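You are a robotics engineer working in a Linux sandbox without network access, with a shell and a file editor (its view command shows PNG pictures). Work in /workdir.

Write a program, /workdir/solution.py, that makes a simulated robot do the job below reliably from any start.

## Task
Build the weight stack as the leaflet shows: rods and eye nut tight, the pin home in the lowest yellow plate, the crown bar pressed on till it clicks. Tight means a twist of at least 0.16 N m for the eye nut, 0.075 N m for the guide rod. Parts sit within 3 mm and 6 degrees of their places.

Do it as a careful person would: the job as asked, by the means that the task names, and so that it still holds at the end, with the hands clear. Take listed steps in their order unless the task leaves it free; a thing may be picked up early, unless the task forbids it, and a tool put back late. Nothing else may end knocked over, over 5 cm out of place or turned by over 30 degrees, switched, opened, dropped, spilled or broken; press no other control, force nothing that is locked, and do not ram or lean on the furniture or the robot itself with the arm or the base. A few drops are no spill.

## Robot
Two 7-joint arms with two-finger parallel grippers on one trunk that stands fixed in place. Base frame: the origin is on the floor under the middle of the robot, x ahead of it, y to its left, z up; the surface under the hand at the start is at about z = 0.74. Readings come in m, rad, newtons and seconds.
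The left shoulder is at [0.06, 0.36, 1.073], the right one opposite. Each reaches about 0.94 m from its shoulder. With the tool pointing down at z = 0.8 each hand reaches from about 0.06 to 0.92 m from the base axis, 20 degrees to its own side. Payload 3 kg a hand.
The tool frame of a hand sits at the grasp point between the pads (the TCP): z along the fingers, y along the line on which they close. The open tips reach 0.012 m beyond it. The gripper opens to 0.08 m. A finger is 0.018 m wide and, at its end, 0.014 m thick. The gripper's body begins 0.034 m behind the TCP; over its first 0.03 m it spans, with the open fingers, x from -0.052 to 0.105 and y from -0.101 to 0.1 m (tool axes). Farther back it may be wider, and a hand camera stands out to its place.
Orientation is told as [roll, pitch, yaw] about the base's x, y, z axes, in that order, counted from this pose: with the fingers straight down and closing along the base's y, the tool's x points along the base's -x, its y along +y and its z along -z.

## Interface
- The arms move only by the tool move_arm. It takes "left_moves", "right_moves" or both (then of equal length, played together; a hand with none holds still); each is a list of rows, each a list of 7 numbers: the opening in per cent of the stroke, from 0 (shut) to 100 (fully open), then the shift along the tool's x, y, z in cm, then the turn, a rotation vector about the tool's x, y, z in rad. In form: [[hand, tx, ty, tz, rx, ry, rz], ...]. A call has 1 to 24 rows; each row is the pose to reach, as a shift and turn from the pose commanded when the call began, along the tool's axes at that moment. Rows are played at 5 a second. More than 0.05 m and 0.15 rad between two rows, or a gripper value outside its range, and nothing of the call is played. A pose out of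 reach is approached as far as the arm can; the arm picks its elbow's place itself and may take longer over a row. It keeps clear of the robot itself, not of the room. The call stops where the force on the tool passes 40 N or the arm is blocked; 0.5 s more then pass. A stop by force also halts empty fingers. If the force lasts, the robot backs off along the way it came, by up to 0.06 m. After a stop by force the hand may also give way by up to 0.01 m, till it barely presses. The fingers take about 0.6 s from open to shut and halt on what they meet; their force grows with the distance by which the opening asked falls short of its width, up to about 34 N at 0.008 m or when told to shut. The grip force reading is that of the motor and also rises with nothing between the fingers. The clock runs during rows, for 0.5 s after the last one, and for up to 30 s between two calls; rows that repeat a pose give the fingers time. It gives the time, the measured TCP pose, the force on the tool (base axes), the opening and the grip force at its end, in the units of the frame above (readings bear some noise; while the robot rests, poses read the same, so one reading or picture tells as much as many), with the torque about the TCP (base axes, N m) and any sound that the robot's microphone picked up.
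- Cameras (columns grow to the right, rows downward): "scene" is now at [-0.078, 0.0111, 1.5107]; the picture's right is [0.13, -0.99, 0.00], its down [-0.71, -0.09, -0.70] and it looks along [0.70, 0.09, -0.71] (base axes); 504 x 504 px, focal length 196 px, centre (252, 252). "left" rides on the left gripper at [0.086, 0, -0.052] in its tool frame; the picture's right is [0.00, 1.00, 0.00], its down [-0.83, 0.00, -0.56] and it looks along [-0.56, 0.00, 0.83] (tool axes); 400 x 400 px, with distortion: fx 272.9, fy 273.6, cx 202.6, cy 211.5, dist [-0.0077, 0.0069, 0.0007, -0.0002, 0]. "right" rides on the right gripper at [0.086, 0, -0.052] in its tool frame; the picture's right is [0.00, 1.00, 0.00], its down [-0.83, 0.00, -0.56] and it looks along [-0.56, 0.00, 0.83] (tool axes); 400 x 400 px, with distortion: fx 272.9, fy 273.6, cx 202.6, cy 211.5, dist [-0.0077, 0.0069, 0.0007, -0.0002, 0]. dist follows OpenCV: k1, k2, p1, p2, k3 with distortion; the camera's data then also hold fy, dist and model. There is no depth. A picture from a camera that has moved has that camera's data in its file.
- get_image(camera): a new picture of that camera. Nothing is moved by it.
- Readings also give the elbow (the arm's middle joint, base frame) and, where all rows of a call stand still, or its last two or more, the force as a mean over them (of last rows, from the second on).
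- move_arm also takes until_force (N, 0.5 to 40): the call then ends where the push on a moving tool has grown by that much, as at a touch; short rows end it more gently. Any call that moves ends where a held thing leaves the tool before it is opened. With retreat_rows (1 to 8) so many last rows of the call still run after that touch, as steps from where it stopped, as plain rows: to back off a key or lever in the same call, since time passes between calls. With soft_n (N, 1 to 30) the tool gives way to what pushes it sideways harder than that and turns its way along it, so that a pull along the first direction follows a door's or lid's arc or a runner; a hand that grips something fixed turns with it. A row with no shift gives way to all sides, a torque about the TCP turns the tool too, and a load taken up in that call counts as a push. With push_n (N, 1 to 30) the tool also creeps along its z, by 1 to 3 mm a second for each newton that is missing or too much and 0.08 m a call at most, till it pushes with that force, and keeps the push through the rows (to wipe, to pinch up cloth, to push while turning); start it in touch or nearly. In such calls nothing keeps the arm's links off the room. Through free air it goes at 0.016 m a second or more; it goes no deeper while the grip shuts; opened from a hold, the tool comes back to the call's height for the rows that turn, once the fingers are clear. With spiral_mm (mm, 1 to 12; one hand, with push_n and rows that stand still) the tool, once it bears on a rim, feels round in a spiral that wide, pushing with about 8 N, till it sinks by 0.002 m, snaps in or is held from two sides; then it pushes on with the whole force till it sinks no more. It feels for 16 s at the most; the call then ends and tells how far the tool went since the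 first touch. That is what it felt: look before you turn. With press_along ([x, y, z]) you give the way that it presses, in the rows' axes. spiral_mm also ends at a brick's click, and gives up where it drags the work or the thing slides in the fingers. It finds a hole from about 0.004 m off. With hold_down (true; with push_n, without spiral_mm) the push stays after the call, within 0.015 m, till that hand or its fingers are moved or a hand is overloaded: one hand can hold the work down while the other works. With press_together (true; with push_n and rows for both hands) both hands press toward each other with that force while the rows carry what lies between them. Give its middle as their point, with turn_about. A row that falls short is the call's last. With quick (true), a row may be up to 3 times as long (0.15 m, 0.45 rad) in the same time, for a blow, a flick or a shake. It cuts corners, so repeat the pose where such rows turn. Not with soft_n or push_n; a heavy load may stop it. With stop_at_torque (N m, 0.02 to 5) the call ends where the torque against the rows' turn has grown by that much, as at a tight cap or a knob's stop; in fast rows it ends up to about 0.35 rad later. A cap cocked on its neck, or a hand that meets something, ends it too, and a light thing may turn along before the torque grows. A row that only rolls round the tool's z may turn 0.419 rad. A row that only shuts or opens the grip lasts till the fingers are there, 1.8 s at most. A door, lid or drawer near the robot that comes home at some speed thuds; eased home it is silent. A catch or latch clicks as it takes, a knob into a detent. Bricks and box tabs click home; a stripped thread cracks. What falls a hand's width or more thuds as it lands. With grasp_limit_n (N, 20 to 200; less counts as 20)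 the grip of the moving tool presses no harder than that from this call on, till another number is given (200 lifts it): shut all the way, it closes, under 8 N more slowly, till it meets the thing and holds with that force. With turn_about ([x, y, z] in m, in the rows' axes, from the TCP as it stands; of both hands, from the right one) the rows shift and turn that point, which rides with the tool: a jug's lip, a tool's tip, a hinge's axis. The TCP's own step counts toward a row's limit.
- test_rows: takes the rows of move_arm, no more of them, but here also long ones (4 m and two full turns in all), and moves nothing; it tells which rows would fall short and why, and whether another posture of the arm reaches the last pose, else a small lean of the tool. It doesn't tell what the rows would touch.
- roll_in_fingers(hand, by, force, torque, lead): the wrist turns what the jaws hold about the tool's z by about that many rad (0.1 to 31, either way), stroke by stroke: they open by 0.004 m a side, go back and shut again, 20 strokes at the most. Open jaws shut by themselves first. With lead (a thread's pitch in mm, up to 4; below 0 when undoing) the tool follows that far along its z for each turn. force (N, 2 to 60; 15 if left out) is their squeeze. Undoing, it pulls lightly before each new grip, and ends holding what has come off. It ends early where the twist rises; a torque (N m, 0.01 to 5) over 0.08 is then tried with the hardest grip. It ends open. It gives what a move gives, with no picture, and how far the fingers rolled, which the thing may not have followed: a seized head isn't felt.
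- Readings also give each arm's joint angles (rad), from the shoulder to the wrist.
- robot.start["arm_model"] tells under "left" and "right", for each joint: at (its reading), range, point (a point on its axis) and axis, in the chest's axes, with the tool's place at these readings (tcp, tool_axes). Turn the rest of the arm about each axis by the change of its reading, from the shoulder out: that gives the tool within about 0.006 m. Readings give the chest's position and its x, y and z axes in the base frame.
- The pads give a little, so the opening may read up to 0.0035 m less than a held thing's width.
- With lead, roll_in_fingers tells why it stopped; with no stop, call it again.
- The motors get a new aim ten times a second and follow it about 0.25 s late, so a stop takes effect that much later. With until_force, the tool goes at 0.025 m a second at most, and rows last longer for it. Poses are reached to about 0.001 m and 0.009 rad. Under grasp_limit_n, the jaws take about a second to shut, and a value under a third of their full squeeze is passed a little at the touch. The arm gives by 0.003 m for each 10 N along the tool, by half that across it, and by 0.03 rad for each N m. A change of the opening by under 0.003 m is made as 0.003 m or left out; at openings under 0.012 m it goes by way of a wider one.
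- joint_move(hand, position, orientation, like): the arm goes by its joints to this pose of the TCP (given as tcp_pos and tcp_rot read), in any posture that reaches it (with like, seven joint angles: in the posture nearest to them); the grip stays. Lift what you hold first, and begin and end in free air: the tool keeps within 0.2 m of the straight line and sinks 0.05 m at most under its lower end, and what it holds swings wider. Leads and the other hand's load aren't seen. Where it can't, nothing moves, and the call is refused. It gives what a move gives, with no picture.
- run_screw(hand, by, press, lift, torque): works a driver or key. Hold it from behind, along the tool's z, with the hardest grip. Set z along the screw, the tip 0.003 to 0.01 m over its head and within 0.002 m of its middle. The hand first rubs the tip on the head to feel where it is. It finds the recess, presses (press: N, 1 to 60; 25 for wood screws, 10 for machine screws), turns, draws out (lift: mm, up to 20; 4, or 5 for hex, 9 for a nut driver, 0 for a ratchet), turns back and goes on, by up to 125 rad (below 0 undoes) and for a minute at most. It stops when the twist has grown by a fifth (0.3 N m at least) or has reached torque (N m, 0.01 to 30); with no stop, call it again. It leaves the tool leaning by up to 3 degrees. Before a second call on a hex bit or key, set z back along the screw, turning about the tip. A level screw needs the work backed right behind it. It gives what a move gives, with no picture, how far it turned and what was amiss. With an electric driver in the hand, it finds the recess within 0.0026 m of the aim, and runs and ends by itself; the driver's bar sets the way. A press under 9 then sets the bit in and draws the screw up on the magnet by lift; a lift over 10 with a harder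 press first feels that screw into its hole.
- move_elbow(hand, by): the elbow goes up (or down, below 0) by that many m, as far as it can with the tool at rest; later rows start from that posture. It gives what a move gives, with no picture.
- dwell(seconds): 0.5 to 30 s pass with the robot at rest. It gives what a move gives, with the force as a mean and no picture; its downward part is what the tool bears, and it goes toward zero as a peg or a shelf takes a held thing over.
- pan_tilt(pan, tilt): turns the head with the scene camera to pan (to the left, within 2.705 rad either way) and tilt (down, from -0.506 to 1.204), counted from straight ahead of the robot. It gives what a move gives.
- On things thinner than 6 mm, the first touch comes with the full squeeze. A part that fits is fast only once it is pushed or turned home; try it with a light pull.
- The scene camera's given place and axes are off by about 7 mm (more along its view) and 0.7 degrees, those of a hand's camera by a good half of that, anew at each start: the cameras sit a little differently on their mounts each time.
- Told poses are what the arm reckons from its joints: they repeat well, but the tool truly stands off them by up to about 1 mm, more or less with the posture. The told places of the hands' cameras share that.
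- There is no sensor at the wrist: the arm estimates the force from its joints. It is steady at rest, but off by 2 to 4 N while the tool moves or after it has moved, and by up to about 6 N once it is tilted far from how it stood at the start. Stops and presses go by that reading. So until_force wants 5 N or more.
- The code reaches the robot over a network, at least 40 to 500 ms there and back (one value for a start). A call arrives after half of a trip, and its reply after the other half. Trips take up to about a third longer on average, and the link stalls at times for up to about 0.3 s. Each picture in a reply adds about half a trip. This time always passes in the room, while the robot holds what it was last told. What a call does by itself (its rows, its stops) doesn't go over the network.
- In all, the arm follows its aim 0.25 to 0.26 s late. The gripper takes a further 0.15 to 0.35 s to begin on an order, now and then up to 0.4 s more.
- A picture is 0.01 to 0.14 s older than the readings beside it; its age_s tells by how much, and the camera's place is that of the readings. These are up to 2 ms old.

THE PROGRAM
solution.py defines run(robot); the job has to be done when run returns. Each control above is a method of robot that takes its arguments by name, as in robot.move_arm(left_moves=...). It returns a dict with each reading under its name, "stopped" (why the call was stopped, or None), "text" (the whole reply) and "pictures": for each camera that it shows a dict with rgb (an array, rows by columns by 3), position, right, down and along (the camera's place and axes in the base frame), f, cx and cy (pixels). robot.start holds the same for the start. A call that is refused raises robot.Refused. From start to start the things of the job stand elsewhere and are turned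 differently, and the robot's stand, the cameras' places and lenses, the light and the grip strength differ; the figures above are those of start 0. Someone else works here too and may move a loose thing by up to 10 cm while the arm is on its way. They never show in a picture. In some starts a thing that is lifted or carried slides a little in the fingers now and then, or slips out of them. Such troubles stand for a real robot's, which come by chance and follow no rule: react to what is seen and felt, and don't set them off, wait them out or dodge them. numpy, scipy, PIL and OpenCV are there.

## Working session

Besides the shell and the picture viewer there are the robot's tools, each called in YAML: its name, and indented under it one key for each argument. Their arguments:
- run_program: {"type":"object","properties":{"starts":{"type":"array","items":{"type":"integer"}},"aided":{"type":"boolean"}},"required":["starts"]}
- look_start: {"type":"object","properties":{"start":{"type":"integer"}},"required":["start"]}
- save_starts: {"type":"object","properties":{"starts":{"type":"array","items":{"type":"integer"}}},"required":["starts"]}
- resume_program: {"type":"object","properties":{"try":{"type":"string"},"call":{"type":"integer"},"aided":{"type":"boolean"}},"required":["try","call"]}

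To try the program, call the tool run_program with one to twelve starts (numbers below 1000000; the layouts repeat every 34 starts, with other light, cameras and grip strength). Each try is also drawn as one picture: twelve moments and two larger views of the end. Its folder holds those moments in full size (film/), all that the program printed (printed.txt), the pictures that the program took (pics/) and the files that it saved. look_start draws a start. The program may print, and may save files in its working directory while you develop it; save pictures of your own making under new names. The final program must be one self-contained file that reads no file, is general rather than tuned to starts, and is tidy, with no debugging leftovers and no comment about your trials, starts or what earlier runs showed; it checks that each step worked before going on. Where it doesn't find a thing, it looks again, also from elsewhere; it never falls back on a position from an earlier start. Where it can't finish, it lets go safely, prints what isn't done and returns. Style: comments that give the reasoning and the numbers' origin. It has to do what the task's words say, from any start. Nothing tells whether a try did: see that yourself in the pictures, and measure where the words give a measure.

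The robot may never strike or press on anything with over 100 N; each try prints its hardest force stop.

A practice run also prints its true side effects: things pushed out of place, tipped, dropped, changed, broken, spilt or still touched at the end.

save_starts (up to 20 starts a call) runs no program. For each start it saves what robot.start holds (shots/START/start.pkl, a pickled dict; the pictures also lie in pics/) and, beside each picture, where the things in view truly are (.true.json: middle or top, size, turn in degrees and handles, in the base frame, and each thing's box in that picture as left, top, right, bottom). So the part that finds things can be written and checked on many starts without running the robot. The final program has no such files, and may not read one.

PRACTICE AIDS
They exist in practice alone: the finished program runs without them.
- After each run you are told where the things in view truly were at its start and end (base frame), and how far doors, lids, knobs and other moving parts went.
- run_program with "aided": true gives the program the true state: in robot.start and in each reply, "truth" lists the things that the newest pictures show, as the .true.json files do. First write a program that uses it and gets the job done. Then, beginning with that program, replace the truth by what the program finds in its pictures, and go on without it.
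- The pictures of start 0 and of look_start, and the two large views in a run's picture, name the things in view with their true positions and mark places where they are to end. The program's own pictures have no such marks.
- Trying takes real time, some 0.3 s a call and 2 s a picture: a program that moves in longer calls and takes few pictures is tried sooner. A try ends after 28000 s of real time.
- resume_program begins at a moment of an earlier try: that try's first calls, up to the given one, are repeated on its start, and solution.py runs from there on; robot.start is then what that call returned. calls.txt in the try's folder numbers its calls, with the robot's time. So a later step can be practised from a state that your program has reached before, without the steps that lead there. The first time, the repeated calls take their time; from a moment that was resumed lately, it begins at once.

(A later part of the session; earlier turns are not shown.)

```bash
cd /workdir && cat src/d_kinematics.py src/e_arm.py src/f_motion.py
```

```text
# ----------------------------------------------------------------------------------------------
# A model of each arm, to foresee reach, joint limits and where the links will be
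# ----------------------------------------------------------------------------------------------
def cross(a, b):
    return np.array([a[1] * b[2] - a[2] * b[1], a[2] * b[0] - a[0] * b[2], a[0] * b[1] - a[1] * b[0]])


class Chain:
    def __init__(self, start, side):
        model = start["arm_model"][side]
        chest = pose(start["chest position"], np.array(start["chest axes"]).T)
        self.q0 = np.array(model["at"])
        self.low, self.high = np.array(model["range"]).T
        self.points = apply(chest, model["point"])
        self.axes = unit(np.array(model["axis"]) @ chest[:3, :3].T)
        axes = Rotation.from_matrix(np.array(model["tool_axes"]).T).as_matrix()
        self.tool = chest @ pose(model["tcp"], axes)
        self.sign = 1 if side == "left" else -1

    def forward(self, q):
        """The tool's pose, and a point on each joint's axis with that axis."""
        R, t = np.eye(3), np.zeros(3)
        points, axes = np.empty((7, 3)), np.empty((7, 3))
        for i in range(7):
            points[i], axes[i] = R @ self.points[i] + t, R @ self.axes[i]
            R = R @ rot(self.axes[i] * (q[i] - self.q0[i]))
            t = points[i] - R @ self.points[i]
        return pose(t, R) @ self.tool, points, axes

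    def inverse(self, T, seed, rounds=25):
        """The joint angles near `seed` that reach T, elbow up as the robot keeps it, or None."""
        q = np.array(seed, float)
        low, high = self.low + JOINT_MARGIN, self.high - JOINT_MARGIN
        low[3] = STRETCHED
        for _ in range(rounds):
            now, points, axes = self.forward(q)
            error = np.concatenate([T[:3, 3] - now[:3, 3], 0.3 * rotvec(T[:3, :3] @ now[:3, :3].T)])
            lever = now[:3, 3] - points
            J = np.vstack([np.cross(axes, lever).T, 0.3 * axes.T])
            # A seventh, weak equation keeps the elbow in the upright plane through shoulder and wrist.
            aside = unit(cross(EZ, points[4] - points[1]))
            swing = np.zeros(7)
            swing[:3] = np.cross(axes[:3], points[3] - points[:3]) @ aside
            J = np.vstack([J, 0.03 * swing])
            off = (points[3] - points[1]) @ aside
            if norm(error) < 0.5 * MM and abs(off) < 0.02:
                break
            step = np.linalg.solve(J.T @ J + 2e-5 * np.eye(7), J.T @ np.append(error, -0.03 * off))
            q = np.clip(q + step * min(1, 0.5 / max(np.abs(step).max(), 1e-9)), low, high)
        return q if norm(error) < 1.0 * MM else None

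    def stretch(self, T):
        """How far out the wrist is at T, as a share of the most that the arm can do."""
        return norm(T[:3, 3] - 0.207 * T[:3, 2] - self.points[1]) / 0.805

    def seeds(self, T, twists):
        """Rough postures for T, one for each twist of the forearm."""
        to = T[:3, 3] - 0.207 * T[:3, 2] - self.points[1]
        for twist in twists:
            far = np.hypot(to[0], to[1])
            q = np.array([-self.sign * np.arctan2(to[1], to[0]), 2.4 * (far - 0.48), 0,
                          np.clip(2.3 - 2.8 * (far - 0.48), 1.0, 2.8), twist, 0.9, 0])
            now, _, axes = self.forward(q)
            x = T[:3, 0] - now[:3, 2] * (now[:3, 2] @ T[:3, 0])
            roll = np.arctan2(cross(now[:3, 0], x) @ axes[6], now[:3, 0] @ x)
            middle = (self.low[6] + self.high[6]) / 2
            q[6] = np.clip(middle + wrap(roll - middle), self.low[6] + 0.2, self.high[6] - 0.2)
            yield q

    def postures(self, T, twists=(0,)):
        found = [self.inverse(T, seed) for seed in self.seeds(T, twists)]
        return [q for q in found if q is not None]

    def capsules(self, q):
        """The links as rows (end, end, radius, wanted clearance), and the tool's pose."""
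        T, points, axes = self.forward(q)
        shoulder, elbow, wrist = points[1], points[3], points[4]
        back = axes[4] * np.sign(axes[4] @ (elbow - wrist))
        inner = -self.sign * axes[5]  # the forearm's side plate stands out toward the other arm
        p, z = T[:3, 3], T[:3, 2]
        rows = [(shoulder, elbow, 0.075, 0.03),
                (elbow, wrist + 0.25 * back, 0.07, 0.03),
                (wrist + 0.30 * back, wrist + 0.13 * back, 0.06, 0.02),
                (wrist + 0.2 * back + 0.035 * inner, wrist + 0.08 * inner, 0.052, 0.018),
                (wrist, p - 0.207 * z, 0.055, 0.012),
                (p - 0.245 * z, p - 0.135 * z, 0.047, 0.008),
                (apply(T, (0.03, 0, -0.085)), apply(T, (0.08, 0, -0.06)), 0.008, 0.006)]
        return np.array([[*a, *b, r, c] for a, b, r, c in rows]), T


JOINT_MARGIN = 0.08
STRETCHED = 0.56  # the elbow's angle below which the robot lets rows fall short (0.46), with a margin


def hand_boxes(opening):
    """The gripper as rows (middle, half size, wanted clearance) in the tool's frame."""
    rows = [(0, 0, -0.092, 0.029, 0.103, 0.058, 0.006),  # body
            (-0.040, 0, -0.061, 0.012, 0.018, 0.018, 0.005),  # the small box on its back
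            (0.086, 0, -0.0525, 0.019, 0.016, 0.0185, 0.006)]  # camera
    for s in (-1, 1):
        rows += [(0, s * (opening / 2 + 0.007), 0.0015, 0.009, 0.007, 0.0105, 0.002),
                 (0, s * (opening / 2 + 0.016), -0.0215, 0.0105, 0.011, 0.0125, 0.002)]
    return np.array(rows)


CORNERS = np.array(list(itertools.product((-1, 1), repeat=3)))


def cloud(solids, step=0.006):
    """Rows (point, radius) that stand for the solids' surfaces."""
    out = [np.zeros((0, 4))]
    for solid in solids:
        half, radius = solid.half, 0.0
        if solid.round and half[2] > half[0]:
            radius, n = half[0], int(2 * half[2] / step) + 2
            points = np.linspace(-1, 1, n)[:, None] * (half[2] - 0.7 * radius) * EZ
        else:
            axes = [np.linspace(-h, h, int(np.ceil(2 * h / step)) + 1) for h in half]
            points = np.stack(np.meshgrid(*axes), -1).reshape(-1, 3)
            points = points[(np.abs(points) > half - 1e-6).any(1)]
            if solid.round:
                points[:, :2] *= np.minimum(1, half[0] / np.hypot(points[:, 0], points[:, 1]).clip(1e-9))[:, None]
        out.append(np.column_stack([apply(solid.T, points), np.full(len(points), radius)]))
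    return np.vstack(out)


def hand_clearance(T, opening, points, table, load=()):
    """By how much the gripper at T and its load keep more than the wanted distance from things."""
    boxes = hand_boxes(opening)
    lowest = T[2, 3] + boxes[:, :3] @ T[2, :3] - boxes[:, 3:6] @ np.abs(T[2, :3])
    least = (lowest - table - np.where(boxes[:, 6] > 0.002, boxes[:, 6], 0)).min()
    local = (points[:, :3] - T[:3, 3]) @ T[:3, :3]
    near = (np.abs(local - (0.025, 0, -0.06)) < np.array([0.11, 0.135, 0.12]) + points[:, 3:]).all(1)
    if near.any():
        d = np.abs(local[near, None] - boxes[:, :3]) - boxes[:, 3:6]
        d = np.linalg.norm(np.maximum(d, 0), axis=-1) + np.minimum(d.max(-1), 0)
        least = min(least, (d - boxes[:, 6] - points[near, 3:]).min())
    for solid in load:
        near = (np.abs(local - solid.T[:3, 3]) < norm(solid.half) + 0.04).all(1)
        if near.any():
            least = min(least, (solid.distance(local[near]) - points[near, 3]).min() - 0.008)
        placed = T @ solid.T
        least = min(least, placed[2, 3] - solid.half @ np.abs(placed[2, :3]) - table - 0.008)
    return float(least)


def link_clearance(capsules, points, table):
    a, b, need = capsules[:, :3], capsules[:, 3:6], capsules[:, 6] + capsules[:, 7]
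    least = (np.minimum(a[:, 2], b[:, 2]) - need - table).min()
    for k in range(len(capsules)):
        low, high = np.minimum(a[k], b[k]) - need[k] - 0.03, np.maximum(a[k], b[k]) + need[k] + 0.03
        near = points[((points[:, :3] > low - points[:, 3:]) & (points[:, :3] < high + points[:, 3:])).all(1)]
        if len(near):
            d, along = near[:, :3] - a[k], b[k] - a[k]
            t = np.clip(d @ along / (along @ along), 0, 1)
            least = min(least, (np.linalg.norm(d - t[:, None] * along, axis=1) - near[:, 3]).min() - need[k])
    return float(least)
# ----------------------------------------------------------------------------------------------
# The arms
# ----------------------------------------------------------------------------------------------
STROKE = 0.08


def between(A, B, t):
    return pose(A[:3, 3] + t * (B[:3, 3] - A[:3, 3]), A[:3, :3] @ rot(t * rotvec(inv(A) @ B)))


def ramp(A, B, step, angle=0.14):
    """Poses from A (left out) to B, no more than step and angle apart."""
    n = max(1, int(np.ceil(max(norm(B[:3, 3] - A[:3, 3]) / step, norm(rotvec(inv(A) @ B)) / angle))))
    return [between(A, B, k / n) for k in range(1, n + 1)]


def apart(A, B):
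    """One number for how far two poses differ; a radian counts as 0.1 m."""
    return norm(A[:3, 3] - B[:3, 3]) + 0.1 * norm(rotvec(inv(A) @ B))


class Trouble(Exception):
    """A move did not go as planned; the step is begun again."""


class Arm:
    def __init__(self, robot, side):
        self.robot, self.side = robot, side
        self.sign = 1 if side == "left" else -1
        self.chain = Chain(robot.start, side)
        self.fix = HERE  # corrects the camera's mount
        self.bias = np.zeros(3)  # brings this arm's reckoning into line with the other's
        self.wood = None
        self.grip = STROKE  # the opening asked for
        self.thing, self.held = None, None  # what the hand holds, and its pose in the tool's frame
        self.way_out = []  # poses by which to leave a tight place, the last one first
        self.read(robot.start)
        self.aim = self.T  # the pose commanded last: rows count from it

    @property
    def load(self):
        return [s.moved(self.held) for s in self.thing.bulk] if self.thing else []

    def read(self, reply):
        key = self.side + "_"
        roll, pitch, yaw = reply[key + "tcp_rot"]
        self.T = tool_pose(reply[key + "tcp_pos"] + self.bias, yaw, pitch, roll)
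        self.q = np.array(reply[key + "joint angles"])
        self.opening, self.squeeze = reply[key + "gripper_width"], reply[key + "grasp_force"]
        self.force, self.torque = np.array(reply[key + "force"]), np.array(reply[key + "wrist_torque"])
        self.text = reply["text"]
        return reply

    def rows(self, poses):
        percent = float(np.clip(self.grip / STROKE * 100, 0, 100))
        steps = [inv(self.aim) @ P for P in poses]
        return [[percent, *map(float, D[:3, 3] * 100), *map(float, rotvec(D))] for D in steps]

    def play(self, poses, **options):
        """Play poses as rows. False if a touch or twist that was asked for ended them."""
        feeling = {"until_force", "stop_at_torque", "spiral_mm"} & set(options)
        while poses:
            n = 1
            while n < min(24, len(poses)) and norm(rotvec(inv(self.aim) @ poses[n])) < 3.0:
                n += 1
            stopped = self.read(self.robot.move_arm(**{self.side + "_moves": self.rows(poses[:n])}, **options))["stopped"]
            played, poses = [self.aim] + poses[:n], poses[n:]
            short = "out of reach" in self.text
            if "on the row's line" in self.text:
                line_ = [between(A, B, t) for A, B in zip(played, played[1:]) for t in np.linspace(0, 1, 12)]
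                self.aim = min(line_, key=lambda P: apart(P, self.T))
            elif stopped or short or "push_n" in options or "soft_n" in options:
                self.aim = self.T
            else:
                self.aim = played[-1]
            if short or "left the tool" in self.text or (stopped and not feeling):
                raise Trouble(f"{self.side} arm: {stopped or 'a pose was out of reach'}")
            if stopped:
                return False
        return True

    def go(self, target, step=0.045, hold=1, **options):
        return self.play(ramp(self.aim, target, step) + [target] * hold, **options)

    def by(self, d, step=0.02, hold=0, **options):
        return self.go(pose(d) @ self.aim, step, hold, **options)

    def feel(self, target, force=8, step=0.005):
        """Move slowly to target. False if the tool met something on the way."""
        return self.go(target, step, until_force=force)

    def settle(self, target, within=0.3 * MM):
        """Joint friction leaves the tool up to 1 mm short: aim beyond by what is missing."""
        self.go(target, 0.015, hold=2)
        for _ in range(3):
            missing = target[:3, 3] - self.T[:3, 3]
            if norm(missing) < within:
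                return
            self.by(0.8 * missing, hold=2)

    def jaws(self, opening):
        self.grip = opening
        self.play([self.aim] * 2)

    def take(self, thing, squeeze=0.0):
        """Shut the jaws on the thing; they bring its middle onto their own."""
        self.jaws(squeeze)
        self.thing, self.held = thing, inv(self.T) @ thing.T

    def release(self, opening):
        if self.thing:
            self.thing.T = self.T @ self.held
        self.thing = None
        self.jaws(opening)

    def leave(self):
        while self.way_out:
            self.go(self.way_out.pop(), 0.02, hold=0)

    def look(self):
        picture = self.robot.get_image(camera=self.side)["pictures"][self.side]
        view = View(picture, self.opening, self.bias, self.fix)
        view.wood = self.wood
        return view

    def solids(self):
        return [box(2 * b[3:6], b[:3]).moved(self.T) for b in hand_boxes(self.opening)]

    def points(self):
        """The arm as an obstacle to the other one."""
        balls = [np.append(c[:3] + t * (c[3:6] - c[:3]), c[6])
                 for c in self.chain.capsules(self.q)[0] for t in np.linspace(0, 1, 8)]
        return np.vstack(balls + [cloud(self.solids() + [s.moved(self.T) for s in self.load], 0.012)])
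# ----------------------------------------------------------------------------------------------
# What is where, and ways through it
# ----------------------------------------------------------------------------------------------
TABLE = 0.74


class Thing:
    def __init__(self, kind, part, T):
        self.kind, self.part, self.T = kind, part, T
        self.bulk = getattr(part, "bulk", part.solids)
        self.skin = cloud(self.bulk, 0.012 if kind == "clutter" else 0.006)
        self.built = False  # in its place in the stack

    def at(self, T):
        """The same thing imagined at another pose."""
        twin = copy.copy(self)
        twin.T = T
        return twin

    @property
    def p(self):
        return self.T[:3, 3]

    @property
    def top(self):
        return self.points()[:, 2].max()

    def solids(self):
        return [s.moved(self.T) for s in self.part.solids]

    def points(self):
        return np.column_stack([apply(self.T, self.skin[:, :3]), self.skin[:, 3]])


class Space:
    """The obstacles as one arm meets them, with its present opening and load."""

    def __init__(self, arm, things, opening=None, load=()):
        self.chain = arm.chain
        self.points = np.vstack([np.zeros((0, 4))] + [t.points() for t in things])
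        self.points = self.points[self.points[:, 2] > TABLE + 2 * MM]
        self.opening = arm.opening if opening is None else opening
        self.load = load

    def hand(self, T):
        return hand_clearance(T, self.opening, self.points, TABLE, self.load)

    def clearance(self, q):
        capsules, T = self.chain.capsules(q)
        return min(self.hand(T), link_clearance(capsules, self.points, TABLE))

    def straight(self, q, target, least=0.0):
        """The posture at the end of a straight move to target, if the arm gets there clear."""
        for T in ramp(self.chain.forward(q)[0], target, 0.02):
            q = self.chain.inverse(T, q)
            if q is None or self.clearance(q) < least:
                return None
        return q

    def sweep(self, a, b, least):
        """Poses on the way from posture a to b with all joints turning evenly, if it is clear."""
        A, B = self.chain.forward(a)[0], self.chain.forward(b)[0]
        n = int(max(norm(A[:3, 3] - B[:3, 3]) / 0.015, np.abs(a - b).max() / 0.1)) + 1
        order = sorted(range(1, n + 1), key=lambda k: -(k & -k))  # coarse first, to fail early
        if any(self.clearance(a + (b - a) * k / n) < least for k in order):
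            return None
        return [self.chain.forward(a + (b - a) * k / n)[0] for k in range(1, n + 1)]

    def raised(self, q, z):
        """The posture lifted to the height z, drawn in where the arm's length asks for it."""
        T = self.chain.forward(q)[0]
        if T[2, 3] >= z:
            return q
        inward = unit((self.chain.points[1] - T[:3, 3]) * (1, 1, 0))
        for drawn in (0, 0.03, 0.07, 0.12):
            up = self.chain.inverse(pose((z - T[2, 3]) * EZ + drawn * inward) @ T, q)
            if up is not None:
                return up
        return None

    def route(self, a, b):
        """Poses from posture a to b: direct, else over the things in between."""
        ends = [min(0, self.clearance(q) - 0.001) for q in (a, b)]
        for z in (0, 0.86, 0.94, 1.05, 1.13, 1.26):
            stops = [a, self.raised(a, z), self.raised(b, z), b]
            if any(q is None for q in stops):
                continue
            legs = []
            least = [ends[0], min(ends[0] * (stops[1] is a), ends[1] * (stops[2] is b)), ends[1]]
            for k in (1, 0, 2):
                legs.append([] if stops[k] is stops[k + 1] else self.sweep(stops[k], stops[k + 1], least[k]))
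                if legs[-1] is None:
                    break
            else:
                return legs[1] + legs[0] + legs[2]
        return None


def thinned(start, poses, step=0.045, angle=0.135):
    """As few of the poses as keep each row within the robot's limits."""
    out = [start]
    for T, ahead in zip(poses, poses[1:] + [None]):
        if ahead is None or norm(ahead[:3, 3] - out[-1][:3, 3]) > step or norm(rotvec(inv(out[-1]) @ ahead)) > angle:
            out += ramp(out[-1], T, step + 0.002, angle + 0.005)
    return out[1:]
```

```bash
cd /workdir && cat src/g_finding.py src/h_planning.py
```

```text
# ----------------------------------------------------------------------------------------------
# Finding things: colour classes on a map seen from above, then the edge fit
# ----------------------------------------------------------------------------------------------
OTHER, RED, YELLOW, GREEN, BLUE, DARK, PALE, GREY = range(8)
CELL = 0.003
AREA = (0.18, 1.11, -0.72, 0.81)  # x and y limits of the map: all that the arms can reach


def tones(rgb):
    """Log red over green, log blue over green, and log brightness: light shifts only the last."""
    log = np.log(rgb + 8)
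    return np.stack([log[..., 0] - log[..., 1], log[..., 2] - log[..., 1], log.mean(-1)], -1)


def wood_tint(views):
    """The table's tint in one camera: the commonest warm tint in its pictures."""
    tints = np.vstack([tones(v.img[::4, ::4]).reshape(-1, 3)[:, :2] for v in views])
    tint = np.array([0.11, -0.19])
    for width in (0.12, 0.08, 0.05, 0.04):
        tint = np.median(tints[np.linalg.norm(tints - tint, axis=1) < width], axis=0)
    return tint


def rise(x, a, b):
    return np.clip((x - a) / (b - a), 0, 1)


def classes(view):
    """How far each pixel belongs to each class, 0 to 1.

    Against the wood, which keeps its tint within 0.05 in sun and shade, grey parts lie at
    (-0.11, 0.2), red at (0.75, 0.1), yellow at (0.05, -0.75) and green at (-0.6, -0.3).
    """
    if view.classes is None:
        t = tones(view.img)
        u, v, light = t[..., 0] - view.wood[0], t[..., 1] - view.wood[1], t[..., 2]
        odd = rise(np.hypot(u, v), 0.07, 0.13)
        odd[(view.img[..., 0] > 245) & (np.abs(u) < 0.2) & (np.abs(v) < 0.11)] = 0  # wood in full sun
        wood = cv2.resize(np.dstack([(1 - odd) * light, 1 - odd]), (50, 50), interpolation=cv2.INTER_AREA)
        wood = cv2.GaussianBlur(wood, (0, 0), 3) + 0.02 * wood.mean((0, 1)) + 1e-6
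        light = light - cv2.resize(wood[..., 0] / wood[..., 1], light.shape[::-1])
        plain = rise(np.hypot(u + 0.08, v - 0.15), 0.32, 0.22)
        dark = plain * rise(light, -0.35, -0.7)
        maps = [np.maximum(odd, rise(light, -0.6, -0.9)),
                rise(u, 0.2, 0.4) * rise(v, -0.2, -0.05),
                rise(v, -0.2, -0.4) * rise(np.abs(u), 0.3, 0.2),
                rise(u, -0.2, -0.35) * rise(v, 0.05, -0.08),
                rise(v, 0.4, 0.6) * rise(v + u, 0.05, 0.2),
                dark, plain * odd * rise(light, -0.15, 0.1), plain * np.maximum(odd, dark)]
        view.classes = np.dstack(maps).astype(np.float32)
    return view.classes


def clear_sight(view, solids):
    """1 where the picture is free of the camera's own fingers and of the given solids."""
    mask = np.ones(view.rgb.shape[:2], np.float32)
    for solid in view.fingers() + list(solids):
        corners = apply(solid.T, CORNERS * (solid.half + 2 * MM))
        if ((corners - view.eye) @ view.cam[:3, 2]).min() > 0.005:
            cv2.fillConvexPoly(mask, cv2.convexHull(view.project(corners).astype(np.int32)), 0)
    return mask


class Map:
    """The colour classes on the level z, averaged over the views that see each cell."""

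    def __init__(self, views, z, area=AREA, solids=()):
        self.corner = np.array(area[::2])
        xs, ys = np.arange(area[0], area[1], CELL), np.arange(area[2], area[3], CELL)
        self.points = np.stack(np.meshgrid(xs, ys, [z], indexing="ij"), -1)[:, :, 0]
        total = np.zeros((len(xs), len(ys), 8), np.float32)
        weights = np.zeros((len(xs), len(ys)), np.float32)
        for view in views:
            sight = self.points - view.eye
            near = sight @ view.cam[:3, 2] > 0.68 * np.linalg.norm(sight, axis=-1)
            if not near.any():
                continue
            uv = view.project(self.points[near])
            # Steep views count most: they show the least of a thing's sides and shadow.
            weight = view.inside(uv) * view.sample(uv, clear_sight(view, solids)) * unit(sight[near])[:, 2] ** 4
            total[near] += view.sample(uv, classes(view)) * weight[:, None]
            weights[near] += weight
        self.seen = weights > 0.02
        self.share = total / np.maximum(weights, 0.02)[..., None]

    def covered(self, things, margin):
        """The cells within margin of the things' outlines."""
        mask = np.zeros(self.seen.shape, np.uint8)
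        for solid in (s for thing in things for s in thing.solids()):
            corners = self.cell(apply(solid.T, CORNERS * (solid.half + margin)))
            cv2.fillConvexPoly(mask, cv2.convexHull(corners[:, ::-1].astype(np.int32)), 1)
        return mask > 0

    def cell(self, points):
        return np.round((np.asarray(points)[..., :2] - self.corner) / CELL).astype(int)

    def bars(self, layer, size, count, least):
        """Poses where a rectangle of that size is full of the layer and its surround is not."""
        n = int(np.hypot(*size[:2]) / 2 / CELL) + 5
        grid = np.stack(np.meshgrid(*[np.arange(-n, n + 1) * CELL] * 2, indexing="ij"), -1)
        yaws, scores = np.arange(36) * np.pi / 36, []
        for yaw in yaws:
            out = (np.abs(grid @ rot(yaw * EZ)[:2, :2]) - np.array(size[:2]) / 2).max(-1)
            inner, outer = rise(out, CELL / 2, -CELL / 2), rise(np.abs(out - 0.008), 0.006, 0.003)
            scores.append(cv2.filter2D(layer, -1, inner / inner.sum() - 0.7 * outer / outer.sum()))
        best, found = np.max(scores, axis=0), []
        while len(found) < count and best.max() > least:
            i, j = np.unravel_index(best.argmax(), best.shape)
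            found.append(flat(*self.points[i, j], yaws[np.argmax([s[i, j] for s in scores])]))
            taken = np.abs(apply(inv(found[-1]), self.points))[..., :2] < np.array(size[:2]) * (0.75, 0.8)
            best[taken.all(-1)] = 0
        return found

    def spots(self, layer, radius, count, least, surround=0.7):
        """Places where a disc of that radius is full of the layer and its surround is not."""
        n = int(radius / CELL) + 5
        out = np.hypot(*np.meshgrid(*[np.arange(-n, n + 1) * CELL] * 2)) - radius
        inner, outer = rise(out, CELL / 2, -CELL / 2), rise(np.abs(out - 0.009), 0.005, 0.003)
        score, found = cv2.filter2D(layer, -1, inner / inner.sum() - surround * outer / outer.sum()), []
        while len(found) < count and score.max() > least:
            found.append(self.points[np.unravel_index(score.argmax(), score.shape)])
            score[np.linalg.norm(self.points - found[-1], axis=-1) < 1.8 * radius] = 0
        return found


def best_views(views, p, count=3, solids=()):
    """The nearest views that show the place p."""
    around = p + 0.02 * np.array([[0, 0, 0], EX, -EX, EY, -EY])
    return sorted((v for v in views if v.sees(around, solids).sum() >= 3), key=lambda v: norm(v.eye - p))[:count]


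def solids_of(things):
    return [s for thing in things for s in thing.solids()]


def find_base(views):
    """The large grey plate with a yellow stripe along one side; the stripe tells its front."""
    chart = Map(views, TABLE + BASE.size[2])
    yellow = cv2.dilate(chart.share[..., YELLOW], np.ones((7, 7)))
    stripe = line((-0.09, -0.052, 0), (0.09, -0.052, 0), 20)[:, :3]

    def striped(T):
        i, j = np.clip(chart.cell(apply(T, stripe)), 0, np.array(yellow.shape) - 1).T
        return np.median(yellow[i, j])

    poses = [T @ shift(z=-BASE.size[2] / 2) @ turn(z=a)
             for T in chart.bars(chart.share[..., GREY], BASE.size, 4, 0.3) for a in (0, np.pi)]
    return max((T for T in poses if striped(T) > 0.08), key=striped, default=None)


def find_fixture(views, part, height, size):
    """A tall thing on the table, by the grey face of that size at that height."""
    chart, best = Map(views, TABLE + height), Fit(None)
    for T in chart.bars(chart.share[..., GREY], size, 25, 0.15):
        near = best_views(views, T[:3, 3], 4)
        if near:
            T = search(part, shift(z=-height) @ T, near[0],
                       {0: span(0.009, 0.0015), 1: span(0.012, 0.0015), 5: span(0.09, 0.045)})[0]
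            best = max(best, fit(part, T, near, ON_TABLE), key=lambda f: f.share)
        if best.share > 0.6:
            break
    return best.T if best.share > 0.45 else None


ON_TABLE = np.array([0.005, 0.005, 0, 0, 0, 0.1])  # what is unknown of a thing that lies flat


class Kind:
    """A kind of loose part: its model, colour class, resting height, and how it is gripped."""

    def __init__(self, name, part, colour, count, height, width, squeeze=0.0):
        self.name, self.part, self.colour, self.count = name, part, colour, count
        self.height, self.width, self.squeeze = height, width, squeeze
        self.unknown = ON_TABLE * (1, 1, 1, 1, 1, part is not BUFFER)


# A buffer is rubber: jaws set 3.5 mm under its width hold it with 5 N and leave its hole round.
KINDS = {k.name: k for k in (
    Kind("red", PLATE, RED, 4, 0.006, 0.036), Kind("yellow", PLATE, YELLOW, 3, 0.006, 0.036),
    Kind("green", PLATE, GREEN, 3, 0.006, 0.036), Kind("crown", CROWN, PALE, 1, 0.006, 0.032),
    Kind("buffer", BUFFER, DARK, 4, 0.007, 0.030, 0.0265), Kind("pin", PIN, BLUE, 1, 0.0105, 0.021),
    Kind("nut", NUT, OTHER, 1, 0.0115, 0.020))}


def guesses(chart, kind, free):
    """For each blob of the kind's colour and size on the free cells, the poses that it may have."""
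    layer, z = chart.share[..., kind.colour] * free, TABLE + kind.height
    if isinstance(kind.part, Bar):
        layer = layer + 0.3 * ~chart.seen * cv2.dilate(layer, np.ones((21, 21)))
        return [[flat(*T[:2, 3], z, yaw_of(T))] for T in chart.bars(layer, kind.part.size, kind.count + 2, 0.2)]
    if kind.part is BUFFER:
        return [[flat(*p[:2], z)] for p in chart.spots(layer, 0.014, kind.count + 3, 0.25)]
    return [[flat(*p[:2], z, a) for a in np.arange(16) * np.pi / 8] for p in chart.spots(layer, 0.011, 3, 0.15)]


def nut_near(views, p, solids=()):
    """The nut's pose near p, and how well its outline there parts steel from wood.

    Polished steel is full of false edges, so the outline is placed first and the edges only refine it.
    """
    balls = np.vstack([circle(RING_AT * EZ, 0.013, 24, EX, EZ)[:, :4] * (1, 1, 1, 0) + (0, 0, 0, 0.003)]
                      + [circle(z * EZ, 0.006, 8)[:, :4] * (1, 1, 1, 0) + (0, 0, 0, 0.004) for z in (-0.003, 0.003)])
    sheet = np.array(list(itertools.product(span(0.03, 0.002), repeat=2)))
    steps = np.array([(x, y, 0) for x in span(0.016, 0.002) for y in span(0.016, 0.002)])
    layers = [cv2.GaussianBlur((classes(v)[..., GREY] + classes(v)[..., PALE]) / 2, (0, 0), 1) for v in views]

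    def outline_scores(T, steps):
        total = 0
        for view, layer in zip(views, layers):
            middle = apply(T, 0.016 * EZ)
            scale = view.f[0] / ((middle - view.eye) @ view.cam[:3, 2])
            uv = view.project(middle) + sheet * scale
            gap = np.linalg.norm(uv[:, None] - view.project(apply(T, balls[:, :3])), axis=-1) / scale
            gap = (gap - balls[:, 3]).min(1)
            moved = (view.project(middle + steps) - view.project(middle))[:, None]
            for cells, sign in ((gap < -0.5 * MM, 1), ((gap > 0.001) & (gap < 0.005), -1)):
                total = total + sign * view.sample(uv[cells] + moved, layer).mean(1)
        return total / len(views)

    trials = []
    for rest, yaw in itertools.product(NUT_RESTS, np.arange(24) * np.pi / 12):
        T = flat(*p[:2], TABLE, yaw) @ rest
        T[:2, 3] -= 0.015 * T[:2, 2]
        scores = outline_scores(T, steps)
        trials.append((scores.max(), pose(steps[scores.argmax()]) @ T @ inv(rest), rest))
    results = []
    for _, T, rest in sorted(trials, key=lambda t: -t[0])[:5]:
        f = fit(Group((NUT, rest)), T, views, ON_TABLE * 0.3, (3, 2, 1.5), solids)
        results.append(Fit(f.T @ rest, (f.share + outline_scores(f.T @ rest, np.zeros((1, 3)))[0]) / 2))
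    return max(results, key=lambda f: f.share)


def find_loose(views, kinds, known, area=AREA):
    """The parts of these kinds that lie on the table apart from the known things, best first."""
    tall = solids_of(t for t in known if t.top > TABLE + 0.03)
    chart = Map(views, TABLE + 0.011, area, tall)
    free = ~chart.covered(known, 0.004) & ~chart.covered([t for t in known if t.kind == "clutter"], 0.015)
    found = []
    for kind in kinds:
        fits = []
        if kind.part is NUT:
            spots = chart.spots(chart.share[..., OTHER] * free, 0.015, 5, 0.1)
            fits = [nut_near(near, p, tall) for p in spots if (near := best_views(views, p, 3, tall))]
        for poses in [] if kind.part is NUT else guesses(chart, kind, free):
            near = best_views(views, poses[0][:3, 3], 3, tall)
            scale = max(1, 0.25 / norm(near[0].eye - poses[0][:3, 3])) if near else 1
            rough = [fit(kind.part, T, near[:2], kind.unknown, (5 * scale, 3 * scale, 2), tall) for T in poses]
            fits.append(fit(kind.part, max(rough, key=lambda f: f.share).T, near, kind.unknown, (3, 2, 1.5), tall))
        new = []
        for f in sorted(fits, key=lambda f: -f.share):
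            # True parts show 0.6 to 1 of their edges, look-alikes under 0.5.
            if f.share > (0.35 if kind.part is NUT else 0.55) and all(norm(f.T[:3, 3] - t.p) > 0.02 for t in new):
                new.append(Thing(kind.name, kind.part, f.T))
                new[-1].share = f.share; new[-1].all=sorted(round(f.share,2) for f in fits)[::-1]
        found += new[:kind.count]
        free &= ~chart.covered(new[:kind.count], 0.008)
    return found


class Clutter:
    """Things that are no part of the job, as upright blocks on their footprints."""

    def __init__(self, solids):
        self.solids = solids


def find_clutter(views, known):
    """The table's outline, and what stands on it besides the known things.

    The racks of the kit next door are 0.11 m tall. The leaflets, large and pale, lean back by 31
    degrees from their front edge and reach 0.27 m.
    """
    chart = Map(views, TABLE + 0.004, solids=solids_of(t for t in known if t.top > TABLE + 0.03))

    def opened(mask, n):
        return cv2.morphologyEx(mask.astype(np.uint8), cv2.MORPH_OPEN, np.ones((n, n)))

    def blobs(mask):
        return [c[:, 0, ::-1] * CELL + chart.corner
                for c in cv2.findContours(mask, cv2.RETR_EXTERNAL, cv2.CHAIN_APPROX_SIMPLE)[0]]

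    wood = opened(chart.seen & (chart.share[..., OTHER] < 0.3), 15)
    outline = max(blobs(wood), key=lambda c: cv2.contourArea(c.astype(np.float32)))
    low, high = outline.min(0), outline.max(0)
    on_table = ((chart.points[..., :2] > low + 0.02) & (chart.points[..., :2] < high - 0.02)).all(-1)
    taken = opened((chart.share[..., OTHER] > 0.55) & on_table & ~chart.covered(known, 0.012), 5)
    taken = opened(cv2.morphologyEx(taken, cv2.MORPH_CLOSE, np.ones((5, 5))), 15)
    things = []
    for blob in blobs(taken):
        (x, y), (a, b), degrees = cv2.minAreaRect(blob.astype(np.float32))
        yaw = wrap(np.radians(degrees), np.pi / 2)
        a, b = (a, b) if abs(wrap(np.radians(degrees) - yaw, np.pi)) < 0.1 else (b, a)
        T = flat(x, y, TABLE, yaw)
        inside = (np.abs(apply(inv(T), chart.points)[..., :2]) < (a / 2, b / 2)).all(-1)
        if x + a / 2 > high[0] - 0.06 and a > 0.08:
            solids = [box((0.1, b + 0.004, 0.31), (0.05, 0, 0.155)).moved(shift(x=-a / 2 - 0.003) @ turn(y=0.5))]
        else:
            solids = [box((a + 0.006, b + 0.006, 0.115), (0, 0, 0.0575))]
        things.append(Thing("clutter", Clutter(solids), T))
    return (low[0], high[0], low[1], high[1]), things
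# ----------------------------------------------------------------------------------------------
# Choosing grips
# ----------------------------------------------------------------------------------------------
HOVER = 0.04
TIP_GAP = 2.5 * MM  # between the fingertips and the table: the arm is good to about 1.5 mm


def tip_drop(pitch):
    """How far the fingers' lowest corner lies under the TCP."""
    return 0.012 * np.cos(pitch) + 0.009 * abs(np.sin(pitch))


class Grip:
    """A tool pose on a part. A `fitting` grip serves to build the part in, others only to move it."""

    def __init__(self, T, openings, cost, fitting):
        self.T, self.openings, self.cost, self.fitting = T, openings, cost, fitting
        self.arm, self.opening, self.above = None, None, None


def grips(thing):
    """The grips on a part that lies on the table, best first.

    Leaning the hand gains reach (0.08 m at 30 degrees) and gets it out from under other things.
    """
    p, yaw, width = thing.p, yaw_of(thing.T), KINDS[thing.kind].width
    pitches = (0, 0.15, -0.15, 0.3, -0.33, 0.45, 0.6, 0.75)
    out = []

    def add(at, yaw, pitch, cost, fitting, z=None, width=width):
        T = tool_pose((*at[:2], TABLE + TIP_GAP + tip_drop(pitch) if z is None else z), yaw, pitch)
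        cost += abs(pitch) + 2 * (not fitting)
        out.append(Grip(T, (width + 0.012, width + 0.006), cost, fitting))
        if z is None:
            # Wide open and to one side: the closing jaws then slide the part over to the middle.
            aside = (STROKE - width) / 2 - 0.003
            out.extend(Grip(T @ shift(y=y), (STROKE,), cost + 0.5, fitting) for y in (-aside, aside))

    if thing.part is BUFFER:
        for a, pitch in itertools.product(np.arange(16) * np.pi / 8, pitches):
            add(p, a, pitch, 0.02 * abs(wrap(a)), True)
    elif thing.part is PIN:
        # It goes into the stack from a hand that leans back, so that the hand's body stays clear.
        for a, pitch in itertools.product((0, np.pi), pitches):
            add(apply(thing.T, -0.003 * EX), yaw + a, pitch, 0, a == 0 and pitch < -0.3)
    elif thing.part is NUT and thing.T[2, 2] > 0.9:
        for a, pitch in itertools.product((0, np.pi), pitches):
            add(p, yaw + a, pitch, 0, pitch == 0, p[2] + RING_AT + 0.016, 0.006)
    elif thing.part is NUT:
        # By the collar, the camera on the side of the mouth: that leaves the ring to the other hand.
        for a, pitch in itertools.product((-np.pi / 2, np.pi / 2), pitches):
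            add(apply(thing.T, -0.003 * EZ), yaw + a, pitch, 0, a < 0 and abs(pitch) < 0.2)
    else:
        for a, pitch, x in itertools.product((0, np.pi), pitches, (0, 0.02, -0.02, 0.035, -0.035, 0.052, -0.052)):
            add(apply(thing.T, x * EX), yaw + a, pitch, 12 * abs(x), x == 0 and abs(pitch) < 0.2)
    return sorted(out, key=lambda g: g.cost)


def plan_grip(arms, candidates, things, routed=True):
    """The first of the candidates that an arm can come down on, and get to, clear of the things."""
    spaces = {arm: Space(arm, things) for arm in arms}
    for grip in candidates:
        for arm in sorted(arms, key=lambda arm: arm.chain.stretch(grip.T)):
            space = spaces[arm]
            for space.opening in grip.openings:
                if arm.chain.stretch(grip.T) > 1 or space.hand(grip.T) < 0:
                    continue
                for q in arm.chain.postures(grip.T):
                    above = space.straight(q, shift(z=HOVER) @ grip.T) if space.clearance(q) >= 0 else None
                    if above is not None and (not routed or space.route(arm.q, above) is not None):
                        grip.arm, grip.opening, grip.above = arm, space.opening, above
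                        return grip
                break
    return None


def presses(arm, thing):
    """Tool poses that set the shut fingertips, or one open finger, on top of a part to drag it."""
    out, top = [], thing.top
    outward = np.arctan2(*(thing.p - arm.chain.points[1])[1::-1])
    places = (0, 0.028, -0.028, 0.055, -0.055) if isinstance(thing.part, Bar) else (0,)
    leans = [(0, 0)] + list(itertools.product((0.15, 0.3, 0.45, 0.6, 0.8), (0, 0.5, -0.5, 1, -1, 1.6, -1.6)))
    for (lean, way), spin, finger in itertools.product(leans, np.arange(12) * np.pi / 6, (0, 1, -1)):
        R = rot((outward + way) * EZ) @ rot(-lean * EY) @ rot(spin * EZ) @ DOWN
        tips = CORNERS[1::2] * (0.009, 0.007 if finger else 0.014, 0.012) + finger * (STROKE / 2 + 0.007) * EY
        corners = tips @ R.T
        touching = corners[corners[:, 2] < corners[:, 2].min() + MM].mean(0)
        for x in places:
            T = pose(np.append(apply(thing.T, x * EX)[:2], top) - touching, R)
            if arm.chain.stretch(T) < 1:
                cost = 12 * abs(x) + 0.3 * lean + 0.1 * abs(way) + 0.1 * abs(np.sin(2 * spin)) + 0.2 * abs(finger)
                out.append(Grip(T, (STROKE * abs(finger),), cost, False))
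                out[-1].along = x
    return out


def towed(T, along, step):
    """Where a part at T ends when its point `along` from the middle is dragged by `step`.

    A bar swings in like a trailer whose axle lies beyond its middle, at (length squared / 12) / along.
    """
    if along == 0:
        return pose(step) @ T
    hitch, axle = apply(T, along * EX) + step, apply(T, -(0.13 ** 2 / 12) / along * EX)
    way = unit(hitch - axle) * np.sign(along)
    return frame(hitch - along * way, EZ, way)


def plan_drag(arms, thing, things, table):
    """A press on the part, and the tool's path to where a hand can grip the part.

    Where no press gets that far, the path ends with the part as near to the robot as may be.
    """
    spaces = {arm: Space(arm, things) for arm in arms}
    around = spaces[arms[0]].points
    around = around[(around[:, 2] < thing.top + 0.01) & (np.linalg.norm(around[:, :3] - thing.p, axis=1) < 0.36)]
    known = {}

    def room(T):
        gaps = [(s.distance(around[:, :3]) - around[:, 3]).min(initial=1) for s in thing.at(T).solids()]
        return min(*gaps, T[0, 3] - table[0] - 0.07, table[3] - T[1, 3] - 0.07, 0.008)

    def grippable(T):
        key = round(T[0, 3] / 0.012), round(T[1, 3] / 0.012), round(yaw_of(T) / 0.2)
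        if key not in known:
            known[key] = plan_grip(arms, grips(thing.at(T)), things + [thing.at(T)], False) is not None
        return known[key]

    def far(T):
        ends = apply(T, np.outer((-1, 1), 0.05 * EX) if isinstance(thing.part, Bar) else np.zeros((1, 3)))
        return min(norm((end - arm.chain.points[1])[:2]) for arm in arms for end in ends)

    def paths(space, press):
        """Shortest first, the paths (tool pose, part pose) on which both stay clear."""
        queue = [(0, (0, 0), [(press.T, thing.T)], space.chain.inverse(press.T, press.above))]
        seen = {(0, 0)}
        while queue:
            length, node, path, q = heapq.heappop(queue)
            yield path
            for d in sorted(itertools.product((-1, 0, 1), repeat=2), key=norm):
                ahead, step = (node[0] + d[0], node[1] + d[1]), 0.015 * np.array([*d, 0])
                tool, part = pose(step) @ path[-1][0], towed(path[-1][1], press.along, step)
                if ahead in seen or length > 0.2 or room(part) < room(path[-1][1]):
                    continue
                seen.add(ahead)
                there = space.chain.inverse(tool, q) if space.chain.stretch(tool) < 1 and space.hand(tool) >= 0 else None
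                if there is not None and space.clearance(there) >= 0:
                    heapq.heappush(queue, (length + norm(step), ahead, path + [(tool, part)], there))

    best, tried = (far(thing.T) - 0.015, None), 0
    for arm, press in sorted(((arm, g) for arm in arms for g in presses(arm, thing)), key=lambda c: c[1].cost):
        spaces[arm].opening = press.openings[0]
        if spaces[arm].hand(shift(z=-0.004) @ press.T) < 0 or plan_grip([arm], [press], things) is None:
            continue
        for path in paths(spaces[arm], press):
            tried += 1
            if len(path) > 2 and grippable(path[-2][1]) and grippable(path[-1][1]):
                return press, path[1:], True
            if far(path[-1][1]) < best[0]:
                best = far(path[-1][1]), (press, path[1:], False)
        if tried > 1500:
            break
    return best[1]
```

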